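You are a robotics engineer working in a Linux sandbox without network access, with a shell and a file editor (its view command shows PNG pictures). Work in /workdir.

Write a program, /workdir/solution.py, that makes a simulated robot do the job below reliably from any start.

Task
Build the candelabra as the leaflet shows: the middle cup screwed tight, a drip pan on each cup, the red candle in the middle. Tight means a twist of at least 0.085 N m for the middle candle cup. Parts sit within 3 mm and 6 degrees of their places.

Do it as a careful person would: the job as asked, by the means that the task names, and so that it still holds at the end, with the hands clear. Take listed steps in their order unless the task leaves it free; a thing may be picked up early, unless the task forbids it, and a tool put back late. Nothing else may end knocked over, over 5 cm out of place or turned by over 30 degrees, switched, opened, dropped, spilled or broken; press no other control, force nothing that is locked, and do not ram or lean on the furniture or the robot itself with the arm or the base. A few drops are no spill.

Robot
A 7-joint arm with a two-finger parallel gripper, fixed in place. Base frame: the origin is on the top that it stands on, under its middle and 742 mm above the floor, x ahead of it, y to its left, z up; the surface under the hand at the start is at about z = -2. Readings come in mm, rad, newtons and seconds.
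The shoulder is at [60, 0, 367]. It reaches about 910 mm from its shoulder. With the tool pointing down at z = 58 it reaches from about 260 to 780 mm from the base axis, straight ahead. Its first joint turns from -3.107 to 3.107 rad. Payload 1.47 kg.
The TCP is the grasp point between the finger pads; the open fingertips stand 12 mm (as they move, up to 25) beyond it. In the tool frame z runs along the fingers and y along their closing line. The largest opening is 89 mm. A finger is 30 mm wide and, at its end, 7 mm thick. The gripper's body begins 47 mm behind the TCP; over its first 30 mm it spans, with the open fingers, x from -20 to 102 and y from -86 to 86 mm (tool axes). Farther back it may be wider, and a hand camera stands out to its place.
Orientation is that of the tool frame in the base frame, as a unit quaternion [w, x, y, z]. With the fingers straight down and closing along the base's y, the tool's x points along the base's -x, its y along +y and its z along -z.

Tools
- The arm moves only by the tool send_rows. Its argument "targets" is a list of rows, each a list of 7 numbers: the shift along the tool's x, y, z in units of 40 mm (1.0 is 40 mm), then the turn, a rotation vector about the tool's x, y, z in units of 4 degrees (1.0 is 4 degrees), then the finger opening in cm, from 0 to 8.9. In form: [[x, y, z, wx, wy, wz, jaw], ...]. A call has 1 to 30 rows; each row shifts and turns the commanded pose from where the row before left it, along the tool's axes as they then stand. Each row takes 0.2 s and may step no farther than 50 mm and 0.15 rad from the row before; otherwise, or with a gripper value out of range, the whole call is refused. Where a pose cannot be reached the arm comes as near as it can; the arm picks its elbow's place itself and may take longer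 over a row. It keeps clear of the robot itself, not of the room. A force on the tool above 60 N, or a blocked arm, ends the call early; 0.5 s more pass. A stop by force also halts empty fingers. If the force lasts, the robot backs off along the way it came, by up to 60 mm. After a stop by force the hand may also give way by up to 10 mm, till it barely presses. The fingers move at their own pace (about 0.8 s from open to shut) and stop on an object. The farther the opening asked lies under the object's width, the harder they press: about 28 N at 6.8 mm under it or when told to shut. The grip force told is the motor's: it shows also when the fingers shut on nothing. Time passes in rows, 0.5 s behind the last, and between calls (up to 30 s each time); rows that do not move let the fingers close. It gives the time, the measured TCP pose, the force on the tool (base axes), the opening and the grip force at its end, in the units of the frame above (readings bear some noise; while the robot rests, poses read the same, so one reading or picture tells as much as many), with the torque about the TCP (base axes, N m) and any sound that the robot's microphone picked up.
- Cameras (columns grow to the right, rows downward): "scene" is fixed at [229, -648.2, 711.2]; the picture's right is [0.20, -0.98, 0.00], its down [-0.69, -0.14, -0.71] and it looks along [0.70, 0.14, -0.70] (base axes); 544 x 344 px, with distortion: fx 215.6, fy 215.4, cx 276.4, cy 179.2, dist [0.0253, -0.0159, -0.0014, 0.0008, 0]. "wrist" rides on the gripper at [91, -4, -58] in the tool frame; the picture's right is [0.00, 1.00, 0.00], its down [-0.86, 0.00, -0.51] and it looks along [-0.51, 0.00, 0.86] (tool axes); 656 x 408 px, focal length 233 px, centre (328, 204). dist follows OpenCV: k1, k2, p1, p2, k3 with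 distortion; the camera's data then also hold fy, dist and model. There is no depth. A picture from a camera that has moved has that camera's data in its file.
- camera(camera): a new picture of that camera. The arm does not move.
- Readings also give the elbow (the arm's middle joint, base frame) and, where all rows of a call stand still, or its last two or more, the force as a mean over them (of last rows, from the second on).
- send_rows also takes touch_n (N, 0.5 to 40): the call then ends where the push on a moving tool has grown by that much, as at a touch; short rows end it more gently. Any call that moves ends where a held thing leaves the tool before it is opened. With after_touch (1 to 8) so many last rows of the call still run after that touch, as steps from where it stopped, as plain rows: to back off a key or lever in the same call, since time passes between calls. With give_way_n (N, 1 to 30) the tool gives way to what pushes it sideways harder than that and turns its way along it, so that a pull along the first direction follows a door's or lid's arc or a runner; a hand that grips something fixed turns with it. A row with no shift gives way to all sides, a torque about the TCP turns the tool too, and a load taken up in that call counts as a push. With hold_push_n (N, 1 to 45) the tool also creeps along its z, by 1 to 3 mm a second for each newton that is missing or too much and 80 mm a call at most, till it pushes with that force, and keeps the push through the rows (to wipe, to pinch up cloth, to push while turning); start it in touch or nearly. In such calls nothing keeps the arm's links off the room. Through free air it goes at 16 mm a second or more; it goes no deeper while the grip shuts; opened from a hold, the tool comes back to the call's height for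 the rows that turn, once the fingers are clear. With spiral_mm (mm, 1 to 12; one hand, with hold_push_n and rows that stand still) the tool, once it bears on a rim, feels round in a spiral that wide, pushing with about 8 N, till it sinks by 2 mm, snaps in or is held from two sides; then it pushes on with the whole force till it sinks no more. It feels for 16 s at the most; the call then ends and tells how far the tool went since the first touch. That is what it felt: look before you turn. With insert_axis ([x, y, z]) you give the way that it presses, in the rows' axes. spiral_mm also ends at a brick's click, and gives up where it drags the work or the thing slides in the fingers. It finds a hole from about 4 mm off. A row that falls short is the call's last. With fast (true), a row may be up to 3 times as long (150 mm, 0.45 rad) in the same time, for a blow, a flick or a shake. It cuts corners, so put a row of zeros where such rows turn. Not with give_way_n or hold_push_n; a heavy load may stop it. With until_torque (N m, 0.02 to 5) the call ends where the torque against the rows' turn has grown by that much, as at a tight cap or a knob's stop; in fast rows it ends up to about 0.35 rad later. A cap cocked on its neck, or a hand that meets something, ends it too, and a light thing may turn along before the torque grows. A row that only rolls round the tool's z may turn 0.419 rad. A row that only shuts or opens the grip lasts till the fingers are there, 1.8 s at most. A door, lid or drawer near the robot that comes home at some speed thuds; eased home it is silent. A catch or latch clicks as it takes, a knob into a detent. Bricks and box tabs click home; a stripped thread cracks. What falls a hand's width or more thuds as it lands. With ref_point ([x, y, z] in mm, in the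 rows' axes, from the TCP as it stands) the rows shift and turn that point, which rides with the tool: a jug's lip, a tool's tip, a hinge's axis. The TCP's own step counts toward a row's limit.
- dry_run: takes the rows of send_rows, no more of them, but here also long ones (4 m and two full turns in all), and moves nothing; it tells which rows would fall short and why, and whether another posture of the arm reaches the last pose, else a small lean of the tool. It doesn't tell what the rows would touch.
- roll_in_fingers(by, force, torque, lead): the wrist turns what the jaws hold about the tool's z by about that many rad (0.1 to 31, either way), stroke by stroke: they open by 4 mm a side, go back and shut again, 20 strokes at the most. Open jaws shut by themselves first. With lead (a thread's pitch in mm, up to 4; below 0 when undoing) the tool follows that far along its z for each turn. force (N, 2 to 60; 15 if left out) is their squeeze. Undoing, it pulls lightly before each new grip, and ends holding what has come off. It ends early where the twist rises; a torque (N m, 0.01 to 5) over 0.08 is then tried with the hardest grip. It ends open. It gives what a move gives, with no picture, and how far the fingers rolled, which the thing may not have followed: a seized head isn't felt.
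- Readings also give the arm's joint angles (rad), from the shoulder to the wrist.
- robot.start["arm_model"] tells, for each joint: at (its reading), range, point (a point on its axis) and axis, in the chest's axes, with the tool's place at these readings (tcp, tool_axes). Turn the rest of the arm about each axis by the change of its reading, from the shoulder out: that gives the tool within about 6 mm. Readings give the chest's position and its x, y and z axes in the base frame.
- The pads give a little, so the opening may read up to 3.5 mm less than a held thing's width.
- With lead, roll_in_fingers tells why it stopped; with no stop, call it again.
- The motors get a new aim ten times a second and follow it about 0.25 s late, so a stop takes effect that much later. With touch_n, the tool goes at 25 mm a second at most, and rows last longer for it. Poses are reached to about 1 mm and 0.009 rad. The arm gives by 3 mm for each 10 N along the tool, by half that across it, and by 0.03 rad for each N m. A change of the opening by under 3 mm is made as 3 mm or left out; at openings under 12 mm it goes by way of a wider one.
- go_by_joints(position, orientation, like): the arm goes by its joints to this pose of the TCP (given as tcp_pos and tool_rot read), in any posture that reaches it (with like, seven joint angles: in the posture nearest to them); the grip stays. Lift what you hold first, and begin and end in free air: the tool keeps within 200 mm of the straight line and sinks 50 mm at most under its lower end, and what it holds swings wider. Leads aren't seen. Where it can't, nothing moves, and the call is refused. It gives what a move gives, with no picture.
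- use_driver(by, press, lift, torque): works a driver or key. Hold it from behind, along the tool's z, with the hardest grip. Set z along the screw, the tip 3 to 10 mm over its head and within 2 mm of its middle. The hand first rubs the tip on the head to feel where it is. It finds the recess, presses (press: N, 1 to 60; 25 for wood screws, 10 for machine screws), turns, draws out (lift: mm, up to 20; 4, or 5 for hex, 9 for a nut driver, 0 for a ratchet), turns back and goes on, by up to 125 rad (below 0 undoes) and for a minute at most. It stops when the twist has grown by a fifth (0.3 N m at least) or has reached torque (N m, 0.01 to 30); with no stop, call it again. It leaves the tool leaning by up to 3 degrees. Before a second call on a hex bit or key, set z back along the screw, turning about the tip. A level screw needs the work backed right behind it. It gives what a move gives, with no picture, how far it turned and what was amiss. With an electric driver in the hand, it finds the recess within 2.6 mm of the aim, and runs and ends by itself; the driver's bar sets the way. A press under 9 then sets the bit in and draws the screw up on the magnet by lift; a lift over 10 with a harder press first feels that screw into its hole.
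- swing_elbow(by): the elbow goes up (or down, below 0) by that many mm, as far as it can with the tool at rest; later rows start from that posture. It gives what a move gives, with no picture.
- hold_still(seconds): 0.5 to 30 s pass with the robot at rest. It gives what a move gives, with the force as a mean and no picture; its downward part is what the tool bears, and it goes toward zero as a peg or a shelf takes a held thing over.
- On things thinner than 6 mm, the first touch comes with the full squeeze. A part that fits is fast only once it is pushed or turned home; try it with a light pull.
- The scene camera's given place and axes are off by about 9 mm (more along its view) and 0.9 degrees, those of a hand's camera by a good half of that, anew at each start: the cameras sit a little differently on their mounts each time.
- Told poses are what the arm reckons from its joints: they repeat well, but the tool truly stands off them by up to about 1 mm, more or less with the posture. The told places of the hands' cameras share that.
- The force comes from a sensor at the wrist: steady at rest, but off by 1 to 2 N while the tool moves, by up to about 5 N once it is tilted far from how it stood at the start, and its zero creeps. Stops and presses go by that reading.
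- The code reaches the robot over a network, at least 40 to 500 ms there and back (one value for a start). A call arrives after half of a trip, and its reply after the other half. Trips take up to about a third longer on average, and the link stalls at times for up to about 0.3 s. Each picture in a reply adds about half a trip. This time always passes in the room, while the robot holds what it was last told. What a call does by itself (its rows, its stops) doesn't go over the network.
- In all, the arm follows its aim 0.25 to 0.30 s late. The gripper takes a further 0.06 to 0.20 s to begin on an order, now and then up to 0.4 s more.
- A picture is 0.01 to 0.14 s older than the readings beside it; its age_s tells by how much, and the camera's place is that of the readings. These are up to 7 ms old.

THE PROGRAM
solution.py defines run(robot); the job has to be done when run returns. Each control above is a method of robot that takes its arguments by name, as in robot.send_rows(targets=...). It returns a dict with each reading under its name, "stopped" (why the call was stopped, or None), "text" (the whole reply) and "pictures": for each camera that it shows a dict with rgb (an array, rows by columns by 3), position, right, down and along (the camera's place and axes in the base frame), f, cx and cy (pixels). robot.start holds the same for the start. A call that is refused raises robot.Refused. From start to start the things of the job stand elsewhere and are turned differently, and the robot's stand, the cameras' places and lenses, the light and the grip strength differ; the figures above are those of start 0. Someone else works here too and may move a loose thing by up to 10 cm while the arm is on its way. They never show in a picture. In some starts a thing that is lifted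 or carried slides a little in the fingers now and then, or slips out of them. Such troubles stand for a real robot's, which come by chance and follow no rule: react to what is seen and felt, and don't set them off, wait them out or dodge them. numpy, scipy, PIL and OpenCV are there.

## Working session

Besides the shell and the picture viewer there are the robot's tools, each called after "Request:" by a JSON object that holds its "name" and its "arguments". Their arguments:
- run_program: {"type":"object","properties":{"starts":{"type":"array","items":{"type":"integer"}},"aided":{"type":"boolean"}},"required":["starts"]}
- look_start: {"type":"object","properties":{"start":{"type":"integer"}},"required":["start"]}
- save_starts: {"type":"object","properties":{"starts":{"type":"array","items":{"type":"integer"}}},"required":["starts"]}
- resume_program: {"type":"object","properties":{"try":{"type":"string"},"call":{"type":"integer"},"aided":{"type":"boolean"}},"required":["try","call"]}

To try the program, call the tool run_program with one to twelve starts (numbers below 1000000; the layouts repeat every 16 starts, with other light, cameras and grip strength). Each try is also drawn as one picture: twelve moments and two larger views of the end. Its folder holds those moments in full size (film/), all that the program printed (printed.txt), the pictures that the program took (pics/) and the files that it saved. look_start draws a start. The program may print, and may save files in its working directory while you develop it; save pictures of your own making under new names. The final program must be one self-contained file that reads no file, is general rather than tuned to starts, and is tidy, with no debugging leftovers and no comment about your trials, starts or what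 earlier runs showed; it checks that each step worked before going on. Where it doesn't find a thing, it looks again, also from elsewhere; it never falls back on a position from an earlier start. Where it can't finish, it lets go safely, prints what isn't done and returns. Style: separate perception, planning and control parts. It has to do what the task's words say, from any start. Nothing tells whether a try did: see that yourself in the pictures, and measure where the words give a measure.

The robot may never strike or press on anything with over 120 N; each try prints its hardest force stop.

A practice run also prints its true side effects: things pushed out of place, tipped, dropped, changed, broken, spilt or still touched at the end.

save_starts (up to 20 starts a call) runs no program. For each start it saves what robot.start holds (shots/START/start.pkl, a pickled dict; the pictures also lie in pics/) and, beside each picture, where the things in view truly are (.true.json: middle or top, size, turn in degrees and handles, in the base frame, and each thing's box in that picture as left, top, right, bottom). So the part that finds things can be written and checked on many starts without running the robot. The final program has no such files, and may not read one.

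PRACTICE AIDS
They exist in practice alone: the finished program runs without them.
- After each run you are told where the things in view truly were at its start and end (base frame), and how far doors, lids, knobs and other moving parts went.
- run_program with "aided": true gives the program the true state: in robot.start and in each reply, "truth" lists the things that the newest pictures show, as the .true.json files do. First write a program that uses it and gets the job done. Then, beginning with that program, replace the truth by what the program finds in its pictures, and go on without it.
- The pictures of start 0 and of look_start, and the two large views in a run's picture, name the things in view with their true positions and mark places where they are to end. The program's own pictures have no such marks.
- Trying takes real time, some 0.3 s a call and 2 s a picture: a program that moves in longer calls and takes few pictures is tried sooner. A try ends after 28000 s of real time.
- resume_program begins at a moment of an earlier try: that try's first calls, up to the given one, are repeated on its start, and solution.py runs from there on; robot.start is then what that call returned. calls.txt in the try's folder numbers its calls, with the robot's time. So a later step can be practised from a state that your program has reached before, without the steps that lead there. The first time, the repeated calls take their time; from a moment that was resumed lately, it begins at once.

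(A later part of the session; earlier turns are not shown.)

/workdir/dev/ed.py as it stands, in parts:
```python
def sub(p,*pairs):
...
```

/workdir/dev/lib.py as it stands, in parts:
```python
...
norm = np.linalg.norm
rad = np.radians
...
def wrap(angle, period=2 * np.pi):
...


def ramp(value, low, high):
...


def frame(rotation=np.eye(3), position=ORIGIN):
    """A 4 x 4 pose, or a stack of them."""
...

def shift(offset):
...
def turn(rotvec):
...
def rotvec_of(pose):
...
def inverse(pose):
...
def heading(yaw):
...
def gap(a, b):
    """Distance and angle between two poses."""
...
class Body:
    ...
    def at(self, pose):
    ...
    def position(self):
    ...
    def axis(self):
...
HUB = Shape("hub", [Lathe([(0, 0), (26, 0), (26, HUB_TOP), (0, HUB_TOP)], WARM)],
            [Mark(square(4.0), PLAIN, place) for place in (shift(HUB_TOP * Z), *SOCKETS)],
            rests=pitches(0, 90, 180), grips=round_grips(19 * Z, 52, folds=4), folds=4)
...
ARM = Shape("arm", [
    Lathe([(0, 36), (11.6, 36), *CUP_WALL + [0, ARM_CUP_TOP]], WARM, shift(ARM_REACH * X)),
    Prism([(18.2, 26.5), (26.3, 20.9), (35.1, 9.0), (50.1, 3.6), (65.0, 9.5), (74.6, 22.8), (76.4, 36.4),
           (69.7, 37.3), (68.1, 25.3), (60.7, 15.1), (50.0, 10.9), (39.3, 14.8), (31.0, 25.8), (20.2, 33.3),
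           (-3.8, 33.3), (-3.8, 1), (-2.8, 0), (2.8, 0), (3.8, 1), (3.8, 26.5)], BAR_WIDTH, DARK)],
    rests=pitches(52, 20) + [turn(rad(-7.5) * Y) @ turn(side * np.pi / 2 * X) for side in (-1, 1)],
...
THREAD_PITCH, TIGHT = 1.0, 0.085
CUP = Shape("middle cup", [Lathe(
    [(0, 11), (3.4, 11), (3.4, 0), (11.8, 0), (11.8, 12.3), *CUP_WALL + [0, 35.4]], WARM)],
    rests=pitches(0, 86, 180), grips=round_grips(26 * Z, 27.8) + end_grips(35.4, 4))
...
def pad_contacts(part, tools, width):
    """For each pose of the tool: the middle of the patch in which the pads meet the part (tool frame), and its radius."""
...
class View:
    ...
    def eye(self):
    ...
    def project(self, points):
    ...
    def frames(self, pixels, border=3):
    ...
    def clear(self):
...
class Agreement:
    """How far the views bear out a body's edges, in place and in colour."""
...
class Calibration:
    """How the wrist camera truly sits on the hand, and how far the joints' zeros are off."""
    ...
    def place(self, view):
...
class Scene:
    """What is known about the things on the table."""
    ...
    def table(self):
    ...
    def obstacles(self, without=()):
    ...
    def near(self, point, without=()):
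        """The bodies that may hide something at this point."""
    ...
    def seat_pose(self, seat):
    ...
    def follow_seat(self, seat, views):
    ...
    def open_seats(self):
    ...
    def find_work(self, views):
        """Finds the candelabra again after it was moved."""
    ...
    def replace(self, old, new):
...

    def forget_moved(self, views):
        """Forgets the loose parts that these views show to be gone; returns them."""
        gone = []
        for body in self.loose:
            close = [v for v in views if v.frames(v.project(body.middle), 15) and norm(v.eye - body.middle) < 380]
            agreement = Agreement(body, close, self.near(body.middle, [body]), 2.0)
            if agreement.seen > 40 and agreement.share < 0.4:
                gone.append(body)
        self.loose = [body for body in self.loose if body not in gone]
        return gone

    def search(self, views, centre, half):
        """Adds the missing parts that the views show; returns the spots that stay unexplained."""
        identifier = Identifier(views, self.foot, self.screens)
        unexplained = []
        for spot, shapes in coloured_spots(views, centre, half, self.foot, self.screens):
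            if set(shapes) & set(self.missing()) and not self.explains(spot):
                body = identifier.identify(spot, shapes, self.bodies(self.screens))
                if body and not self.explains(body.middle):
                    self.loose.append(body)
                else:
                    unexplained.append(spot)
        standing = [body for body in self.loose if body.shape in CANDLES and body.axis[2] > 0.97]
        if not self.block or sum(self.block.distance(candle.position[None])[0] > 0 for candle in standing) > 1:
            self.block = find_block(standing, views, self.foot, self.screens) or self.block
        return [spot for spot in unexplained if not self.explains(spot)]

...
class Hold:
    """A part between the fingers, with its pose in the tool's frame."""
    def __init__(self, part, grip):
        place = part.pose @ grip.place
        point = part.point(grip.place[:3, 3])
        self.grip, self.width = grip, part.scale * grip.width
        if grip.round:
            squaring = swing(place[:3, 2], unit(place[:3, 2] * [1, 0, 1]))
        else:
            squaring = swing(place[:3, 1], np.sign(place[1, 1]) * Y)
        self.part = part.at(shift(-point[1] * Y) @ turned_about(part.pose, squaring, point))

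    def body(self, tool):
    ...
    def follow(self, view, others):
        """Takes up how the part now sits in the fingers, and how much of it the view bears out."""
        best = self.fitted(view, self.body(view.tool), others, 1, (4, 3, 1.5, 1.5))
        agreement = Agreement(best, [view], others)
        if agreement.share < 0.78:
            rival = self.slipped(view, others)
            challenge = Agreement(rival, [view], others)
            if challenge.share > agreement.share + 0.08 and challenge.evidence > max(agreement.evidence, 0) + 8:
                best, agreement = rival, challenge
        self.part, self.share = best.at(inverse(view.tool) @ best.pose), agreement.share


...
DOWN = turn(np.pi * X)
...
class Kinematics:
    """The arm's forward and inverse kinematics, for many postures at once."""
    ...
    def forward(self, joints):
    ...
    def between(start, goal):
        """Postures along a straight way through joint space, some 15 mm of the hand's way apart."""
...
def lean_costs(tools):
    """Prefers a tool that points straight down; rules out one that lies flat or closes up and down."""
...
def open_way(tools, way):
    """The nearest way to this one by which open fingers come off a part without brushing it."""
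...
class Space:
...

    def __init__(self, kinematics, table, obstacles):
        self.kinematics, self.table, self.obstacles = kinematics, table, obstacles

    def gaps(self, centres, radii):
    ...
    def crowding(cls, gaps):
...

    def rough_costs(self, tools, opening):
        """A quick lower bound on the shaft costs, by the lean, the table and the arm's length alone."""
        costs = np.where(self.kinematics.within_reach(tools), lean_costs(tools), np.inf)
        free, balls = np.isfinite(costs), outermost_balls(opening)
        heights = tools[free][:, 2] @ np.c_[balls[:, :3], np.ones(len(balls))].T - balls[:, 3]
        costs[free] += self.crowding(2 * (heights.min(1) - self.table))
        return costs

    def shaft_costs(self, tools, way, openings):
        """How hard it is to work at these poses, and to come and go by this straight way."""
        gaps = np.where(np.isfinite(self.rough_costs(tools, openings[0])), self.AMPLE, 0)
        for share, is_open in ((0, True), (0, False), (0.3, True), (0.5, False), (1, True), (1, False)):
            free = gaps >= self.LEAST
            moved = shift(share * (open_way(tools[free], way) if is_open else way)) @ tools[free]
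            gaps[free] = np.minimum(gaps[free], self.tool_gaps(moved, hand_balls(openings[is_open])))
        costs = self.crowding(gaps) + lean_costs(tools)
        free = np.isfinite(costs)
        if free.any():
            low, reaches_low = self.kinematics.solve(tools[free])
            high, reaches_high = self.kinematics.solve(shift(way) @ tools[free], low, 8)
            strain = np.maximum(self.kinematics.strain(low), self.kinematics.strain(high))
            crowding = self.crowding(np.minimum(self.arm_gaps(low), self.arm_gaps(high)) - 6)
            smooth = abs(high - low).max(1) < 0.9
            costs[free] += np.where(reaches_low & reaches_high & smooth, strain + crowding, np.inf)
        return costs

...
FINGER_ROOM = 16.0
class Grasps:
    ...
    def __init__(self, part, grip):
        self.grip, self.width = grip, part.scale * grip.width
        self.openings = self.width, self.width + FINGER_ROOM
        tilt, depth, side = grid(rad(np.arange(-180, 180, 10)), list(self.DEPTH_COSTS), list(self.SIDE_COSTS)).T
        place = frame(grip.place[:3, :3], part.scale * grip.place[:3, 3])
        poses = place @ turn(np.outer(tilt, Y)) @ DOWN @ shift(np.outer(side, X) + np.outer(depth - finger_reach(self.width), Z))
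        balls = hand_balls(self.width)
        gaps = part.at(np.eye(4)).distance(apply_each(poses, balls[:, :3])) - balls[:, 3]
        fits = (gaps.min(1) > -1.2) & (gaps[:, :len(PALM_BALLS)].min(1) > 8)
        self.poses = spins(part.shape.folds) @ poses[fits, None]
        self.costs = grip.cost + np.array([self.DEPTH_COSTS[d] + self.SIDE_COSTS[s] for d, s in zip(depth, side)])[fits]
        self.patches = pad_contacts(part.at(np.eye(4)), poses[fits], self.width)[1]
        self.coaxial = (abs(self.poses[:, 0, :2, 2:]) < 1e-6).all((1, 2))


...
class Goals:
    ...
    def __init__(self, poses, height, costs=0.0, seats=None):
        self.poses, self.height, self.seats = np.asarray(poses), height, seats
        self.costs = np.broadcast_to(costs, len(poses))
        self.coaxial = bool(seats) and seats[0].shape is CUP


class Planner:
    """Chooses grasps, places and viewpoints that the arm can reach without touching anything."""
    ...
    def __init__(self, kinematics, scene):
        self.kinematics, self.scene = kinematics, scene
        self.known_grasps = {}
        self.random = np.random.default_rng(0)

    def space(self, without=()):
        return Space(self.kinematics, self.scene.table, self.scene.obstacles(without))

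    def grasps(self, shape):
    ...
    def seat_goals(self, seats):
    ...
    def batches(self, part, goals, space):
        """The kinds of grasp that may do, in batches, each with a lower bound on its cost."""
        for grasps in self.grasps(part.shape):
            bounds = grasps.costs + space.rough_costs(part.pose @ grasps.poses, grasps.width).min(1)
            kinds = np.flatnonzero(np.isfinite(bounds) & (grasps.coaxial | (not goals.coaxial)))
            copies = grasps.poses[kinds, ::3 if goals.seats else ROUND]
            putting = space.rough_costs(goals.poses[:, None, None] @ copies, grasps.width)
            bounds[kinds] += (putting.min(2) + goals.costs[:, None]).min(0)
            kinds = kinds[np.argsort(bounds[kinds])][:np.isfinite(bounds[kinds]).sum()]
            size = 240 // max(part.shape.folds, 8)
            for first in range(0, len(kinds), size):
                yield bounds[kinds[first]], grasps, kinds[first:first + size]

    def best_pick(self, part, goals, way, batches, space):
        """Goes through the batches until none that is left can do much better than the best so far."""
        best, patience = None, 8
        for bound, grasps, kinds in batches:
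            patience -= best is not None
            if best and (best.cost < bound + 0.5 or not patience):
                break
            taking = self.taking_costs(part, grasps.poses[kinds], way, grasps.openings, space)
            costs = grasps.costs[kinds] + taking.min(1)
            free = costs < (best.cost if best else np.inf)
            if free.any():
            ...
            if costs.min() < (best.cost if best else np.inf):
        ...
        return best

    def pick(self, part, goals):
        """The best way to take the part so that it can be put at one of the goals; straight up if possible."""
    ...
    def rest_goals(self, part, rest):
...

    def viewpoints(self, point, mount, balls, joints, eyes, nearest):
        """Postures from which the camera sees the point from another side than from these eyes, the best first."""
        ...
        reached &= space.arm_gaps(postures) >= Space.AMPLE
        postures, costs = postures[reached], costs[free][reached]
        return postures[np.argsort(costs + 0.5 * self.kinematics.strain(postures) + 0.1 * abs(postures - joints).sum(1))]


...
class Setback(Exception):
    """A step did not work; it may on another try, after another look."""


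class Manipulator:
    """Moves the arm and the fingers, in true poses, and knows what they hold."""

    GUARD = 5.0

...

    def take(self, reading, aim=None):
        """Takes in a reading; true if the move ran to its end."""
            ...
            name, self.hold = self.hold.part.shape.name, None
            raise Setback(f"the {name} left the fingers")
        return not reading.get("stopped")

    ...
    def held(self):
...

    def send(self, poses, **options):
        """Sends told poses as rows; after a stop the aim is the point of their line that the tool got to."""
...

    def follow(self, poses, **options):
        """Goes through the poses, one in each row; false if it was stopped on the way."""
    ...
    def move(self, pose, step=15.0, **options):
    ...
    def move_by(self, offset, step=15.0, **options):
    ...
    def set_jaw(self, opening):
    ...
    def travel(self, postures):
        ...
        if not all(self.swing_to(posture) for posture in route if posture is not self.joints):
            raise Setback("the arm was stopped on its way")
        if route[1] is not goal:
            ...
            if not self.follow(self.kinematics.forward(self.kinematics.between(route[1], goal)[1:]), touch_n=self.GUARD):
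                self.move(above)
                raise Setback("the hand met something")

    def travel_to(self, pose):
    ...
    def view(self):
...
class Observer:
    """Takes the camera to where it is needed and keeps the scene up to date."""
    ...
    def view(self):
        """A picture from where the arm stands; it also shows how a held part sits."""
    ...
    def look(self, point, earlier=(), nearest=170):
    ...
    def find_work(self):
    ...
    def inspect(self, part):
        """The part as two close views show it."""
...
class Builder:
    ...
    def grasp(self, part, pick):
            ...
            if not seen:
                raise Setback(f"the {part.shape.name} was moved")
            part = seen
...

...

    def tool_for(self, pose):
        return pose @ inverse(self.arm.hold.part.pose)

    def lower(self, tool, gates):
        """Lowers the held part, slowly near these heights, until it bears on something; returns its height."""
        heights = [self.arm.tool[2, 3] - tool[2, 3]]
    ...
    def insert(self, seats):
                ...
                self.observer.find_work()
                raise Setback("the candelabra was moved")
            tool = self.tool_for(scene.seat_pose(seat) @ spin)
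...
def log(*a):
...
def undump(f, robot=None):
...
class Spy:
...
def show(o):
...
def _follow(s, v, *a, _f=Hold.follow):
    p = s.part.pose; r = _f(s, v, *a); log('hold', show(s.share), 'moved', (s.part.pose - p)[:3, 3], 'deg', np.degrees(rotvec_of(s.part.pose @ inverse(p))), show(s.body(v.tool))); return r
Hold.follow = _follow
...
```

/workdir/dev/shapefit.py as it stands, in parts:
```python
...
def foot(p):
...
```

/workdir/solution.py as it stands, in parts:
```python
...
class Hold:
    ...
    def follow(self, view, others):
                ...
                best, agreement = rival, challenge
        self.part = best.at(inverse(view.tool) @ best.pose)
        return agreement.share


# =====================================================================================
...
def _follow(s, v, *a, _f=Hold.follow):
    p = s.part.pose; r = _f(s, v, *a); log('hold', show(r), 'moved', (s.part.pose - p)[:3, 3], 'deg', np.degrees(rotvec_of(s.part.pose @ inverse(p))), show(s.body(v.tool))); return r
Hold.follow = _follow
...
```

```bash
cd /workdir && cat > src/54_handler.py <<'E'
def ring_of_nudges(radius, count):
    """Sideways shifts all round, those along the part's x axis first."""
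    return list(shift(radius * heading(np.array(sorted(wrap(np.arange(count) * 2 * np.pi / count), key=abs)))))


class Handler:
    """The things that the hand does with a part."""

    LIGHT, FIRM = 1.5, 4.5
    SQUEEZE = 9.0
    TIGHTENING = 1.6 * TIGHT
    SHIFTS = ring_of_nudges(1.2, 6) + ring_of_nudges(2.3, 10)
    TWISTS = list(turn(np.outer(rad([3, -3, 6, -6, 9, -9]), Z)))
    WIGGLES = list(turn(rad(2) * np.array([Y, -Y, X, -X, Z, -Z, 2 * Y, -2 * Y])))

    def __init__(self, observer):
        self.observer, self.arm = observer, observer.arm
        self.planner, self.scene = observer.planner, observer.scene

    def grasp(self, part, pick):
        """Takes the part and lifts it clear."""
        arm, scene = self.arm, self.scene
        tool = part.pose @ pick.grasp
        way = open_way(tool, pick.way)
        width = part.scale * pick.grip.width
        arm.set_jaw(width + FINGER_ROOM)
        arm.travel_to(shift(way) @ tool)
        try:
            for share in (0.5, 0):
                if not scene.still_there(part, [self.observer.view()]):
                    raise Setback(f"the {part.shape.name} was moved", part.middle)
                if not arm.move(shift(share * way) @ tool, 4, touch_n=arm.GUARD):
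                    raise Setback("the hand met something", part.middle)
            arm.set_jaw(width - self.SQUEEZE)
            if not -4 < arm.opening - width < 3:
                arm.set_jaw(width + FINGER_ROOM)
                raise Setback(f"the fingers missed the {part.shape.name}", part.middle)
        except Setback:
            self.planner.shunned.append(tool)
            arm.move(shift(way) @ tool, 10)
            raise
        scene.replace(part, None)
        arm.hold = Hold(part.at(inverse(arm.tool) @ part.pose), pick.grip)
        arm.move_by(pick.way, 8)
        self.observer.view()

    def release(self, height):
        """Opens the fingers and takes them off the part; returns the part as it was left."""
        arm = self.arm
        part, width, arm.hold = arm.held, arm.hold.width, None
        arm.set_jaw(width + FINGER_ROOM)
        arm.move_by(open_way(arm.tool, height * Z), 10)
        return part

    def height_over(self, pose):
        return self.arm.held.position[2] - pose[2, 3]

    def lower(self, pose, gates, force, below=5):
        """Lowers the held part to a pose, slowly near these heights, until it bears; returns its height."""
        heights = [self.height_over(pose)]
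        while heights[-1] > -below:
            ahead = min([heights[-1] - gate for gate in [*gates, 0] if heights[-1] > gate - 3], default=0)
            heights.append(heights[-1] - np.clip((ahead - 2) / 2, 0.6, 4))
        self.arm.follow(shift(np.outer(heights, Z)) @ self.arm.tool_for(pose), touch_n=force)
        return self.height_over(pose)

    def put_down(self):
        """Sets the held part down at a free place on the table."""
        arm = self.arm
        pose = self.planner.resting_place(arm.hold, arm.tool, arm.joints)
        if pose is None:
            raise Setback(f"there is no room to put the {arm.held.shape.name} down")
        arm.travel_to(shift(Planner.HOVER * Z) @ arm.tool_for(pose))
        self.observer.view()
        if self.lower(pose, [], self.LIGHT, 20) > 8 and arm.hold.certain:
            self.planner.shunned.append(arm.tool_for(pose))
            arm.move(shift(Planner.HOVER * Z) @ arm.tool_for(pose))
            raise Setback("the free place is taken", pose[:3, 3])
        self.scene.loose.append(self.release(Planner.HOVER))

    def line_up(self, seat, spin, height):
        """Looks at the seat and at the held part, and brings the part to this height over it; returns its goal."""
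        if not self.scene.follow_seat(seat, [self.observer.view()]):
            self.observer.find_work()
            raise Setback("the candelabra was moved")
        pose = self.scene.seat_pose(seat) @ spin
        tool = shift(height * Z) @ self.arm.tool_for(pose)
        if gap(tool, self.arm.tool)[1] > rad(5):
            raise Setback(f"the {seat.shape.name} has turned in the fingers")
        if not self.arm.move(tool, 5, touch_n=self.FIRM):
            raise Setback(f"the {seat.shape.name} met something above its seat", pose[:3, 3])
        return pose

    def slide_on(self, pose, gates, home):
        """Pushes a part that has entered its seat on, wiggling it where it binds; returns its height."""
        height = self.height_over(pose)
        for wiggle in [np.eye(4)] * 2 + self.WIGGLES:
            if height < home or any(abs(height - gates) < 3.3):
                break
            height = self.lower(pose @ wiggle, gates, self.FIRM)
        return height

    def feel_in(self, seat, spin):
        """Lowers the held part into its seat; where it catches on a rim, lifts it and tries again close by."""
        arm, gates = self.arm, self.scene.foot.scale * np.array(seat.gates)
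        home = gates[0] - 4 if seat.shape is CUP else 1.8
        nudges = [np.eye(4)] + self.TWISTS * (seat.shape is HUB) + self.SHIFTS
        self.line_up(seat, spin, gates[0] + 10)
        for number, nudge in enumerate(nudges):
            if self.height_over(self.scene.seat_pose(seat)) > gates[0] and number % 2 == 0:
                pose = self.line_up(seat, spin, gates[0] + 3)
            self.lower(pose @ nudge, gates, self.LIGHT)
            height = self.slide_on(pose @ nudge, gates, home)
            if height < home:
                return
            arm.move_by((min(gates[gates > height - 3.3], default=height) + 3 - height) * Z, 5)
        arm.move(shift((gates[0] + 20) * Z) @ arm.tool_for(pose), 5)
        raise Setback(f"the {seat.name} does not go in")

    def insert(self, seats):
        """Puts the held part into one of the seats and lets go; returns that seat, or None if none can be reached."""
        arm, goals = self.arm, self.planner.seat_goals(seats)
        placing = self.planner.placing(arm.hold, goals, arm.joints)
        if placing is None:
            return None
        seat, spin = seats[placing[0]], placing[1]
        arm.travel_to(shift(goals.height * Z) @ arm.tool_for(self.scene.seat_pose(seat) @ spin))
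        self.feel_in(seat, spin)
        if seat.shape is CUP:
            self.screw(seat)
        self.scene.mounted[seat] = self.release(goals.height)
        return seat
E
python3 - <<'E'
import sys;sys.path.insert(0,'dev')
from ed import *
sub('src/50_manipulator.py','''    """A step did not work; it may on another try, after another look."""
''','''    """A step did not work; it may on another try, after another look at this place."""

    def __init__(self, message, place=None):
        super().__init__(message)
        self.place = place
''','''raise Setback(f"the {name} left the fingers")''','''raise Setback(f"the {name} left the fingers", self.told[:3, 3])''',
'''    def send(self''','''    def tool_for(self, pose):
        """Where the tool has to be for the held part to have this pose."""
        return pose @ inverse(self.hold.part.pose)

    def send(self''',
'''                self.move(above)
                raise Setback("the hand met something")''','''                self.planner.shunned.append(self.kinematics.forward(goal[None])[0])
                self.move(above)
                raise Setback("the hand met something", above[:3, 3])''',
'''raise Setback("the arm was stopped on its way")''','''raise Setback("the arm was stopped on its way", self.told[:3, 3])''',
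'GUARD = 5.0','GUARD = 4.0')
sub('src/38_hold.py','''        self.part, self.share = best.at(inverse(view.tool) @ best.pose), agreement.share
''','''        self.part = best.at(inverse(view.tool) @ best.pose)
        self.certain = agreement.share > 0.55 or agreement.seen < 30
        return agreement.share
''','self.grip, self.width = grip, part.scale * grip.width','self.grip, self.width, self.certain = grip, part.scale * grip.width, True')
sub('dev/debug.py',"log('hold', show(s.share),","log('hold', show(r),")
between('src/36_scene.py','    def forget_moved','    def search','''    def still_there(self, body, views):
        """False if the views show that the body is no longer where it was."""
        close = [view for view in views if view.frames(view.project(body.middle), 15) and norm(view.eye - body.middle) < 420]
        agreement = Agreement(body, close, self.near(body.middle, [body]), 2.5)
        return agreement.seen < 40 or agreement.share > 0.45

    def forget_moved(self, views):
        """Forgets the loose parts that these views show to be gone; returns where they were."""
        gone = [body for body in self.loose if not self.still_there(body, views)]
        self.loose = [body for body in self.loose if body not in gone]
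        return [body.middle for body in gone]

''')
sub('src/42_space.py','''    def __init__(self, kinematics, table, obstacles):
        self.kinematics, self.table, self.obstacles = kinematics, table, obstacles
''','''    def __init__(self, kinematics, table, obstacles, shunned=()):
        self.kinematics, self.table, self.obstacles, self.shunned = kinematics, table, obstacles, shunned
''','''    def rough_costs(''','''    def misgivings(self, tools):
        """A cost for poses like those at which something has gone wrong."""
        scales = np.array([0.9, 0.9, 0.9, 50])
        return sum(2.5 * np.exp(-(((tools - pose) / scales) ** 2).sum((-1, -2))) for pose in self.shunned)

    def rough_costs(''','costs = self.crowding(gaps) + lean_costs(tools)','costs = self.crowding(gaps) + lean_costs(tools) + self.misgivings(tools)')
sub('src/44_grasps.py','self.known_grasps = {}','self.known_grasps, self.shunned = {}, []','self.scene.obstacles(without))','self.scene.obstacles(without), self.shunned)',
'''        self.patches = pad_contacts(part.at(np.eye(4)), poses[fits], self.width)[1]
        self.coaxial = (abs(self.poses[:, 0, :2, 2:]) < 1e-6).all((1, 2))
''','''        self.weakness = ramp(pad_contacts(part.at(np.eye(4)), poses[fits], self.width)[1], 12.5, 6.5)
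        self.coaxial = (abs(self.poses[:, 0, :2, 2:]) < 1e-6).all((1, 2))

    def costs_for(self, goals):
        """The cup has to be held along its axis to be screwed on; an arm firmly, or a push on its tenon swivels it."""
        shape = goals.seats[0].shape if goals.seats else None
        if shape is CUP:
            return np.where(self.coaxial, self.costs, np.inf)
        return self.costs + (3.5 if shape is ARM else 0.3) * self.weakness
''','''        self.coaxial = bool(seats) and seats[0].shape is CUP
''','','bounds = grasps.costs + space','bounds = grasps.costs_for(goals) + space','np.isfinite(bounds) & (grasps.coaxial | (not goals.coaxial))','np.isfinite(bounds)',
'costs = grasps.costs[kinds] + taking','costs = grasps.costs_for(goals)[kinds] + taking',
'''    def viewpoints(''','''    def resting_place(self, hold, tool, joints):
        """A pose on the table for the held part: in one of its rests if possible, else as the hand holds it."""
        as_held = [frame((pose @ hold.part.pose)[:3, :3]) for pose in (DOWN, tool)]
        for rest in [*hold.part.shape.rests, *as_held]:
            goals = self.rest_goals(hold.body(tool), rest)
            if placing := goals and self.placing(hold, goals, joints):
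                return goals.poses[placing[0]] @ placing[1]
        return None

    def viewpoints(''',
'''        postures, costs = postures[reached], costs[free][reached]''','''        postures, costs = postures[reached], (costs + space.misgivings(tools))[free][reached]''')
E
git -C /workdir status 2>/dev/null | head -2; mkdir -p old; mv src/54_builder.py old/
cat > src/56_builder.py <<'E'
class Builder:
    """Takes the parts one by one to their seats."""

    def __init__(self, robot):
        kinematics = Kinematics(robot.start)
        self.scene = Scene()
        self.planner = Planner(kinematics, self.scene)
        self.arm = Manipulator(robot, self.planner, Calibration(kinematics))
        self.observer = Observer(self.arm)
        self.handler = Handler(self.observer)

    def advance(self, seats):
        pass
E
sed -i "s/^trace(Builder, 'grasp'.*/trace(Handler, 'grasp', 'release', 'put_down', 'insert', 'screw', 'tighten', 'run_down', args=False)\ntrace(Handler, 'lower', after=lambda s, pose, g, f, *a: f'at {f} N dev={((s.arm.held.position - pose[:3, 3]) * [1, 1, 0] @ pose[:3, :3])[:2]} rel={((s.arm.held.position - s.scene.foot.position) * [1, 1, 0] @ pose[:3, :3])[:2]}', args=False)/" dev/debug.py
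cat > dev/e9.py <<'E'
def run(robot):
    r = Spy(robot); b = undump('/workdir/runs/012_start7/v/state235.pkl', r); arm, S, ob = b.arm, b.scene, b.observer
    arm.take(r.hold_still(seconds=0.5)); b.planner.shunned = []; H = Handler(ob); seats = S.open_seats()
    part = max((x for x in S.loose if x.shape is ARM), key=lambda x: x.axis[2]); arm.set_jaw(89)
    part = ob.inspect(part); goals = b.planner.seat_goals(seats); H.grasp(part, b.planner.pick(part, goals))
    print('patch', pad_contacts(arm.hold.part, np.eye(4)[None], arm.hold.width))
    goal, spin = b.planner.placing(arm.hold, goals, arm.joints); seat = seats[goal]; g = S.foot.scale * seat.gates[0]
    arm.travel_to(shift(goals.height * Z) @ arm.tool_for(S.seat_pose(seat)))
    hs = []; low = H.lower
    def lower(*a): hs.append(low(*a)); return hs[-1]
    H.lower = lower
    for e in [(0,0,0,0,0),(1,0,0,0,0),(-1,0,0,0,0),(2,0,0,0,0),(-2,0,0,0,0),(0,1,0,0,0),(0,-1,0,0,0),(0,2,0,0,0),(0,0,0,2.4,0),(0,0,0,-2.4,0),(0,0,2,0,0),(0,0,-2,0,0),(0,0,0,0,3),(0,0,0,0,0)]:
        hs.clear(); p0 = arm.hold.part.pose; f0 = S.foot.position; t0 = arm.reading['clock']
        try: H.feel_in(seat, shift([*e[:2], 0]) @ turn(rad(np.array(e[2:], float))))
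        except Setback as x: print(x)
        arm.move_by((g + 10 - H.height_over(S.seat_pose(seat))) * Z, 5); S.follow_seat(seat, [ob.view()])
        print(e, np.array(hs).round(1), 'pivot', np.degrees(rotvec_of(inverse(p0) @ arm.hold.part.pose))[1].round(1), 'foot', (S.foot.position - f0)[:2].round(1), round(arm.reading['clock'] - t0))
    pose = S.seat_pose(seat) @ shift(9 * Y); arm.move(shift((g + 5) * Z) @ arm.tool_for(pose)); arm.rest(); f0 = arm.force; H.lower(pose, [g], 1.5)
    for k in range(6): arm.move_by(-Z); print((arm.force - f0)[2].round(1), end=' ')
    arm.move_by(15 * Z); ob.view()
E
dev/build.sh solution.py dev/debug.py dev/e9.py; dev/build.sh dev/lib.py dev/debug.py; cd dev; python3 -c "import lib"
```

```text
(no output)
```

Request:
{"name": "resume_program", "arguments": {"try": "012_start7", "call": 235, "aided": true}}

```text
start 7: the program ran to its end; ended at 1268 s after 650 calls; force stops 0; side effects: candle arm3 is still touched; picture: runs/018_start7/film.png
truly, at the start (base frame, mm): candelabra foot middle [389.0, 87.0, 61.0], turned -34.0 degrees; wooden column middle [568.0, -151.0, 14.0], turned 153.0 degrees; brass hub middle [545.0, -8.0, 7.0], turned -34.0 degrees; candle arm middle [351.0, -19.0, 24.0], turned 138.0 degrees; candle arm middle [366.0, -376.0, 24.0], turned -114.0 degrees; candle arm middle [186.0, -156.0, 24.0], turned -23.0 degrees; candle arm middle [291.0, -117.0, 33.0], turned -129.0 degrees; flanged wooden collar middle [589.0, -94.0, 7.0], turned -115.0 degrees; drip pan middle [684.0, 1.0, 0.0], turned 3.0 degrees; green candle middle [567.0, 245.0, 52.0], turned 150.0 degrees; drip pan middle [793.0, 182.0, 0.0], turned 13.0 degrees; green candle middle [608.0, 265.0, 52.0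], turned -54.0 degrees; drip pan middle [762.0, 291.0, 0.0], turned -125.0 degrees; green candle middle [649.0, 285.0, 52.0], turned -45.0 degrees; drip pan middle [625.0, 144.0, 0.0], turned -162.0 degrees; green candle middle [485.0, 205.0, 52.0], turned -107.0 degrees
truly, at the end (base frame, mm): candelabra foot middle [389.0, 91.0, 61.0], turned -34.0 degrees; wooden column middle [389.0, 91.0, 29.0], turned -170.0 degrees; brass hub middle [389.0, 91.0, 65.0], turned 56.0 degrees; candle arm middle [338.0, 125.0, 81.0], turned 146.0 degrees; candle arm middle [354.0, 42.0, 81.0], turned -124.0 degrees; candle arm middle [444.0, 62.0, 124.0], turned -34.0 degrees; flanged wooden collar middle [589.0, -94.0, 7.0], turned -115.0 degrees; drip pan middle [684.0, 1.0, 0.0], turned 3.0 degrees; green candle middle [567.0, 245.0, 52.0], turned 150.0 degrees; drip pan middle [793.0, 182.0, 0.0], turned 13.0 degrees; green candle middle [608.0, 265.0, 52.0], turned -54.0 degrees; drip pan middle [762.0, 291.0, 0.0], turned -125.0 degrees; green candle middle [649.0, 285.0, 52.0], turned -45.0 degrees; drip pan middle [625.0, 144.0, 0.0], turned -162.0 degrees; green candle middle [485.0, 205.0, 52.0], turned -107.0 degrees; drip pan middle [703.0, 118.0, 0.0], turned -34.0 degrees
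patch (array([[-2.38,  0.  , 11.58]]), array([10.86]))
(0, 0, 0, 0, 0) [17.3 -0.6] pivot -0.0 foot [2.2 3.9] 18
(1, 0, 0, 0, 0) [16.7 -0.5] pivot 0.1 foot [-0.3 -0. ] 16
the fourth arm does not go in
(-1, 0, 0, 0, 0) [27.  25.3 26.  27.1 27.1 26.8 27.1 25.1 27.3 26.1 27.1 26.8 27.  26.8 27.1 27.1 26.7] pivot 2.3 foot [0.1 0.2] 88
(2, 0, 0, 0, 0) [25.1 25.9 25.3 26.5 26.7 25.  26.6 26.6 27.2 27.  27.6 26.8 27.2 15.7 -0.8] pivot 5.3 foot [-0.5  0.2] 76
the fourth arm does not go in
(-2, 0, 0, 0, 0) [27.  27.1 27.1 27.  27.1 27.2 26.8 26.5 26.7 26.7 26.5 25.3 27.4 26.5 27.1 26.6 26.9] pivot 11.1 foot [-0.5  0.4] 87
the fourth arm does not go in
(0, 1, 0, 0, 0) [26.8 26.8 26.8 27.  27.2 27.1 27.3 26.8 27.1 27.  27.2 24.8 26.9 25.  27.2 26.3 26.9] pivot 5.4 foot [ 0.1 -0.2] 88
the fourth arm does not go in
(0, -1, 0, 0, 0) [17.9 17.8 17.9 15.2 15.8 15.6 15.4 15.6 15.5 16.  16.  26.5 27.  26.8 25.3 25.  23.2 18.4 18.3 15.8 16.  16.  16.1 16.  16.  17.3 16.1 26.  27.  26.5 27.  26.7 27.  26.8 26.2 26.4 24.8] pivot 5.8 foot [-3.3  1.2] 123
the fourth arm does not go in
(0, 2, 0, 0, 0) [27.7 27.3 27.5 27.3 28.  27.6 27.9 27.9 28.  27.9 28.1 27.5 27.9 26.9 28.4 27.4 27.9] pivot 5.9 foot [ 0.2 -0.1] 86
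the fourth arm does not go in
(0, 0, 0, 2.4, 0) [28.  28.  28.2 28.3 28.2 28.4 28.3 28.3 28.5 28.1 28.8 28.7 28.6 28.7 28.1 28.2 27.7] pivot 0.7 foot [0.3 0.2] 78
the fourth arm does not go in
(0, 0, 0, -2.4, 0) [27.9 28.5 28.5 28.  28.2 27.4 28.1 30.2 29.8 30.  29.7 28.3 28.  29.1 26.9 27.2 27.5] pivot 1.6 foot [1.4 0.1] 78
the arm met something above its seat
(0, 0, 2, 0, 0) [] pivot -0.0 foot [0.1 0.6] 8
the arm met something above its seat
(0, 0, -2, 0, 0) [] pivot 0.0 foot [0.2 0.1] 8
the arm met something above its seat
(0, 0, 0, 0, 3) [] pivot -0.0 foot [-0. -0.] 8
the arm met something above its seat
(0, 0, 0, 0, 0) [] pivot 0.1 foot [-0.   0.1] 8
3.8 3.7 7.0 10.0 13.2 15.4
```

```bash
cd /workdir && wc -l src/*.py && ls runs | tail -5 && cat dev/e9.py
```

```text
   122 src/10_geometry.py
   286 src/20_solids.py
   125 src/22_parts.py
    30 src/24_leaflet.py
   198 src/30_view.py
    98 src/32_calibration.py
   304 src/34_search.py
   143 src/36_scene.py
    45 src/38_hold.py
   111 src/40_kinematics.py
   147 src/42_space.py
   223 src/44_grasps.py
   131 src/50_manipulator.py
   113 src/52_observer.py
   132 src/54_handler.py
    13 src/56_builder.py
  2221 total
014_start11
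015_start11
016_start11
017_start7
018_start7
def run(robot):
    r = Spy(robot); b = undump('/workdir/runs/012_start7/v/state235.pkl', r); arm, S, ob = b.arm, b.scene, b.observer
    arm.take(r.hold_still(seconds=0.5)); b.planner.shunned = []; H = Handler(ob); seats = S.open_seats()
    part = max((x for x in S.loose if x.shape is ARM), key=lambda x: x.axis[2]); arm.set_jaw(89)
    part = ob.inspect(part); goals = b.planner.seat_goals(seats); H.grasp(part, b.planner.pick(part, goals))
    print('patch', pad_contacts(arm.hold.part, np.eye(4)[None], arm.hold.width))
    goal, spin = b.planner.placing(arm.hold, goals, arm.joints); seat = seats[goal]; g = S.foot.scale * seat.gates[0]
    arm.travel_to(shift(goals.height * Z) @ arm.tool_for(S.seat_pose(seat)))
    hs = []; low = H.lower
    def lower(*a): hs.append(low(*a)); return hs[-1]
    H.lower = lower
    for e in [(0,0,0,0,0),(1,0,0,0,0),(-1,0,0,0,0),(2,0,0,0,0),(-2,0,0,0,0),(0,1,0,0,0),(0,-1,0,0,0),(0,2,0,0,0),(0,0,0,2.4,0),(0,0,0,-2.4,0),(0,0,2,0,0),(0,0,-2,0,0),(0,0,0,0,3),(0,0,0,0,0)]:
        hs.clear(); p0 = arm.hold.part.pose; f0 = S.foot.position; t0 = arm.reading['clock']
        try: H.feel_in(seat, shift([*e[:2], 0]) @ turn(rad(np.array(e[2:], float))))
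        except Setback as x: print(x)
        arm.move_by((g + 10 - H.height_over(S.seat_pose(seat))) * Z, 5); S.follow_seat(seat, [ob.view()])
        print(e, np.array(hs).round(1), 'pivot', np.degrees(rotvec_of(inverse(p0) @ arm.hold.part.pose))[1].round(1), 'foot', (S.foot.position - f0)[:2].round(1), round(arm.reading['clock'] - t0))
    pose = S.seat_pose(seat) @ shift(9 * Y); arm.move(shift((g + 5) * Z) @ arm.tool_for(pose)); arm.rest(); f0 = arm.force; H.lower(pose, [g], 1.5)
    for k in range(6): arm.move_by(-Z); print((arm.force - f0)[2].round(1), end=' ')
    arm.move_by(15 * Z); ob.view()
```

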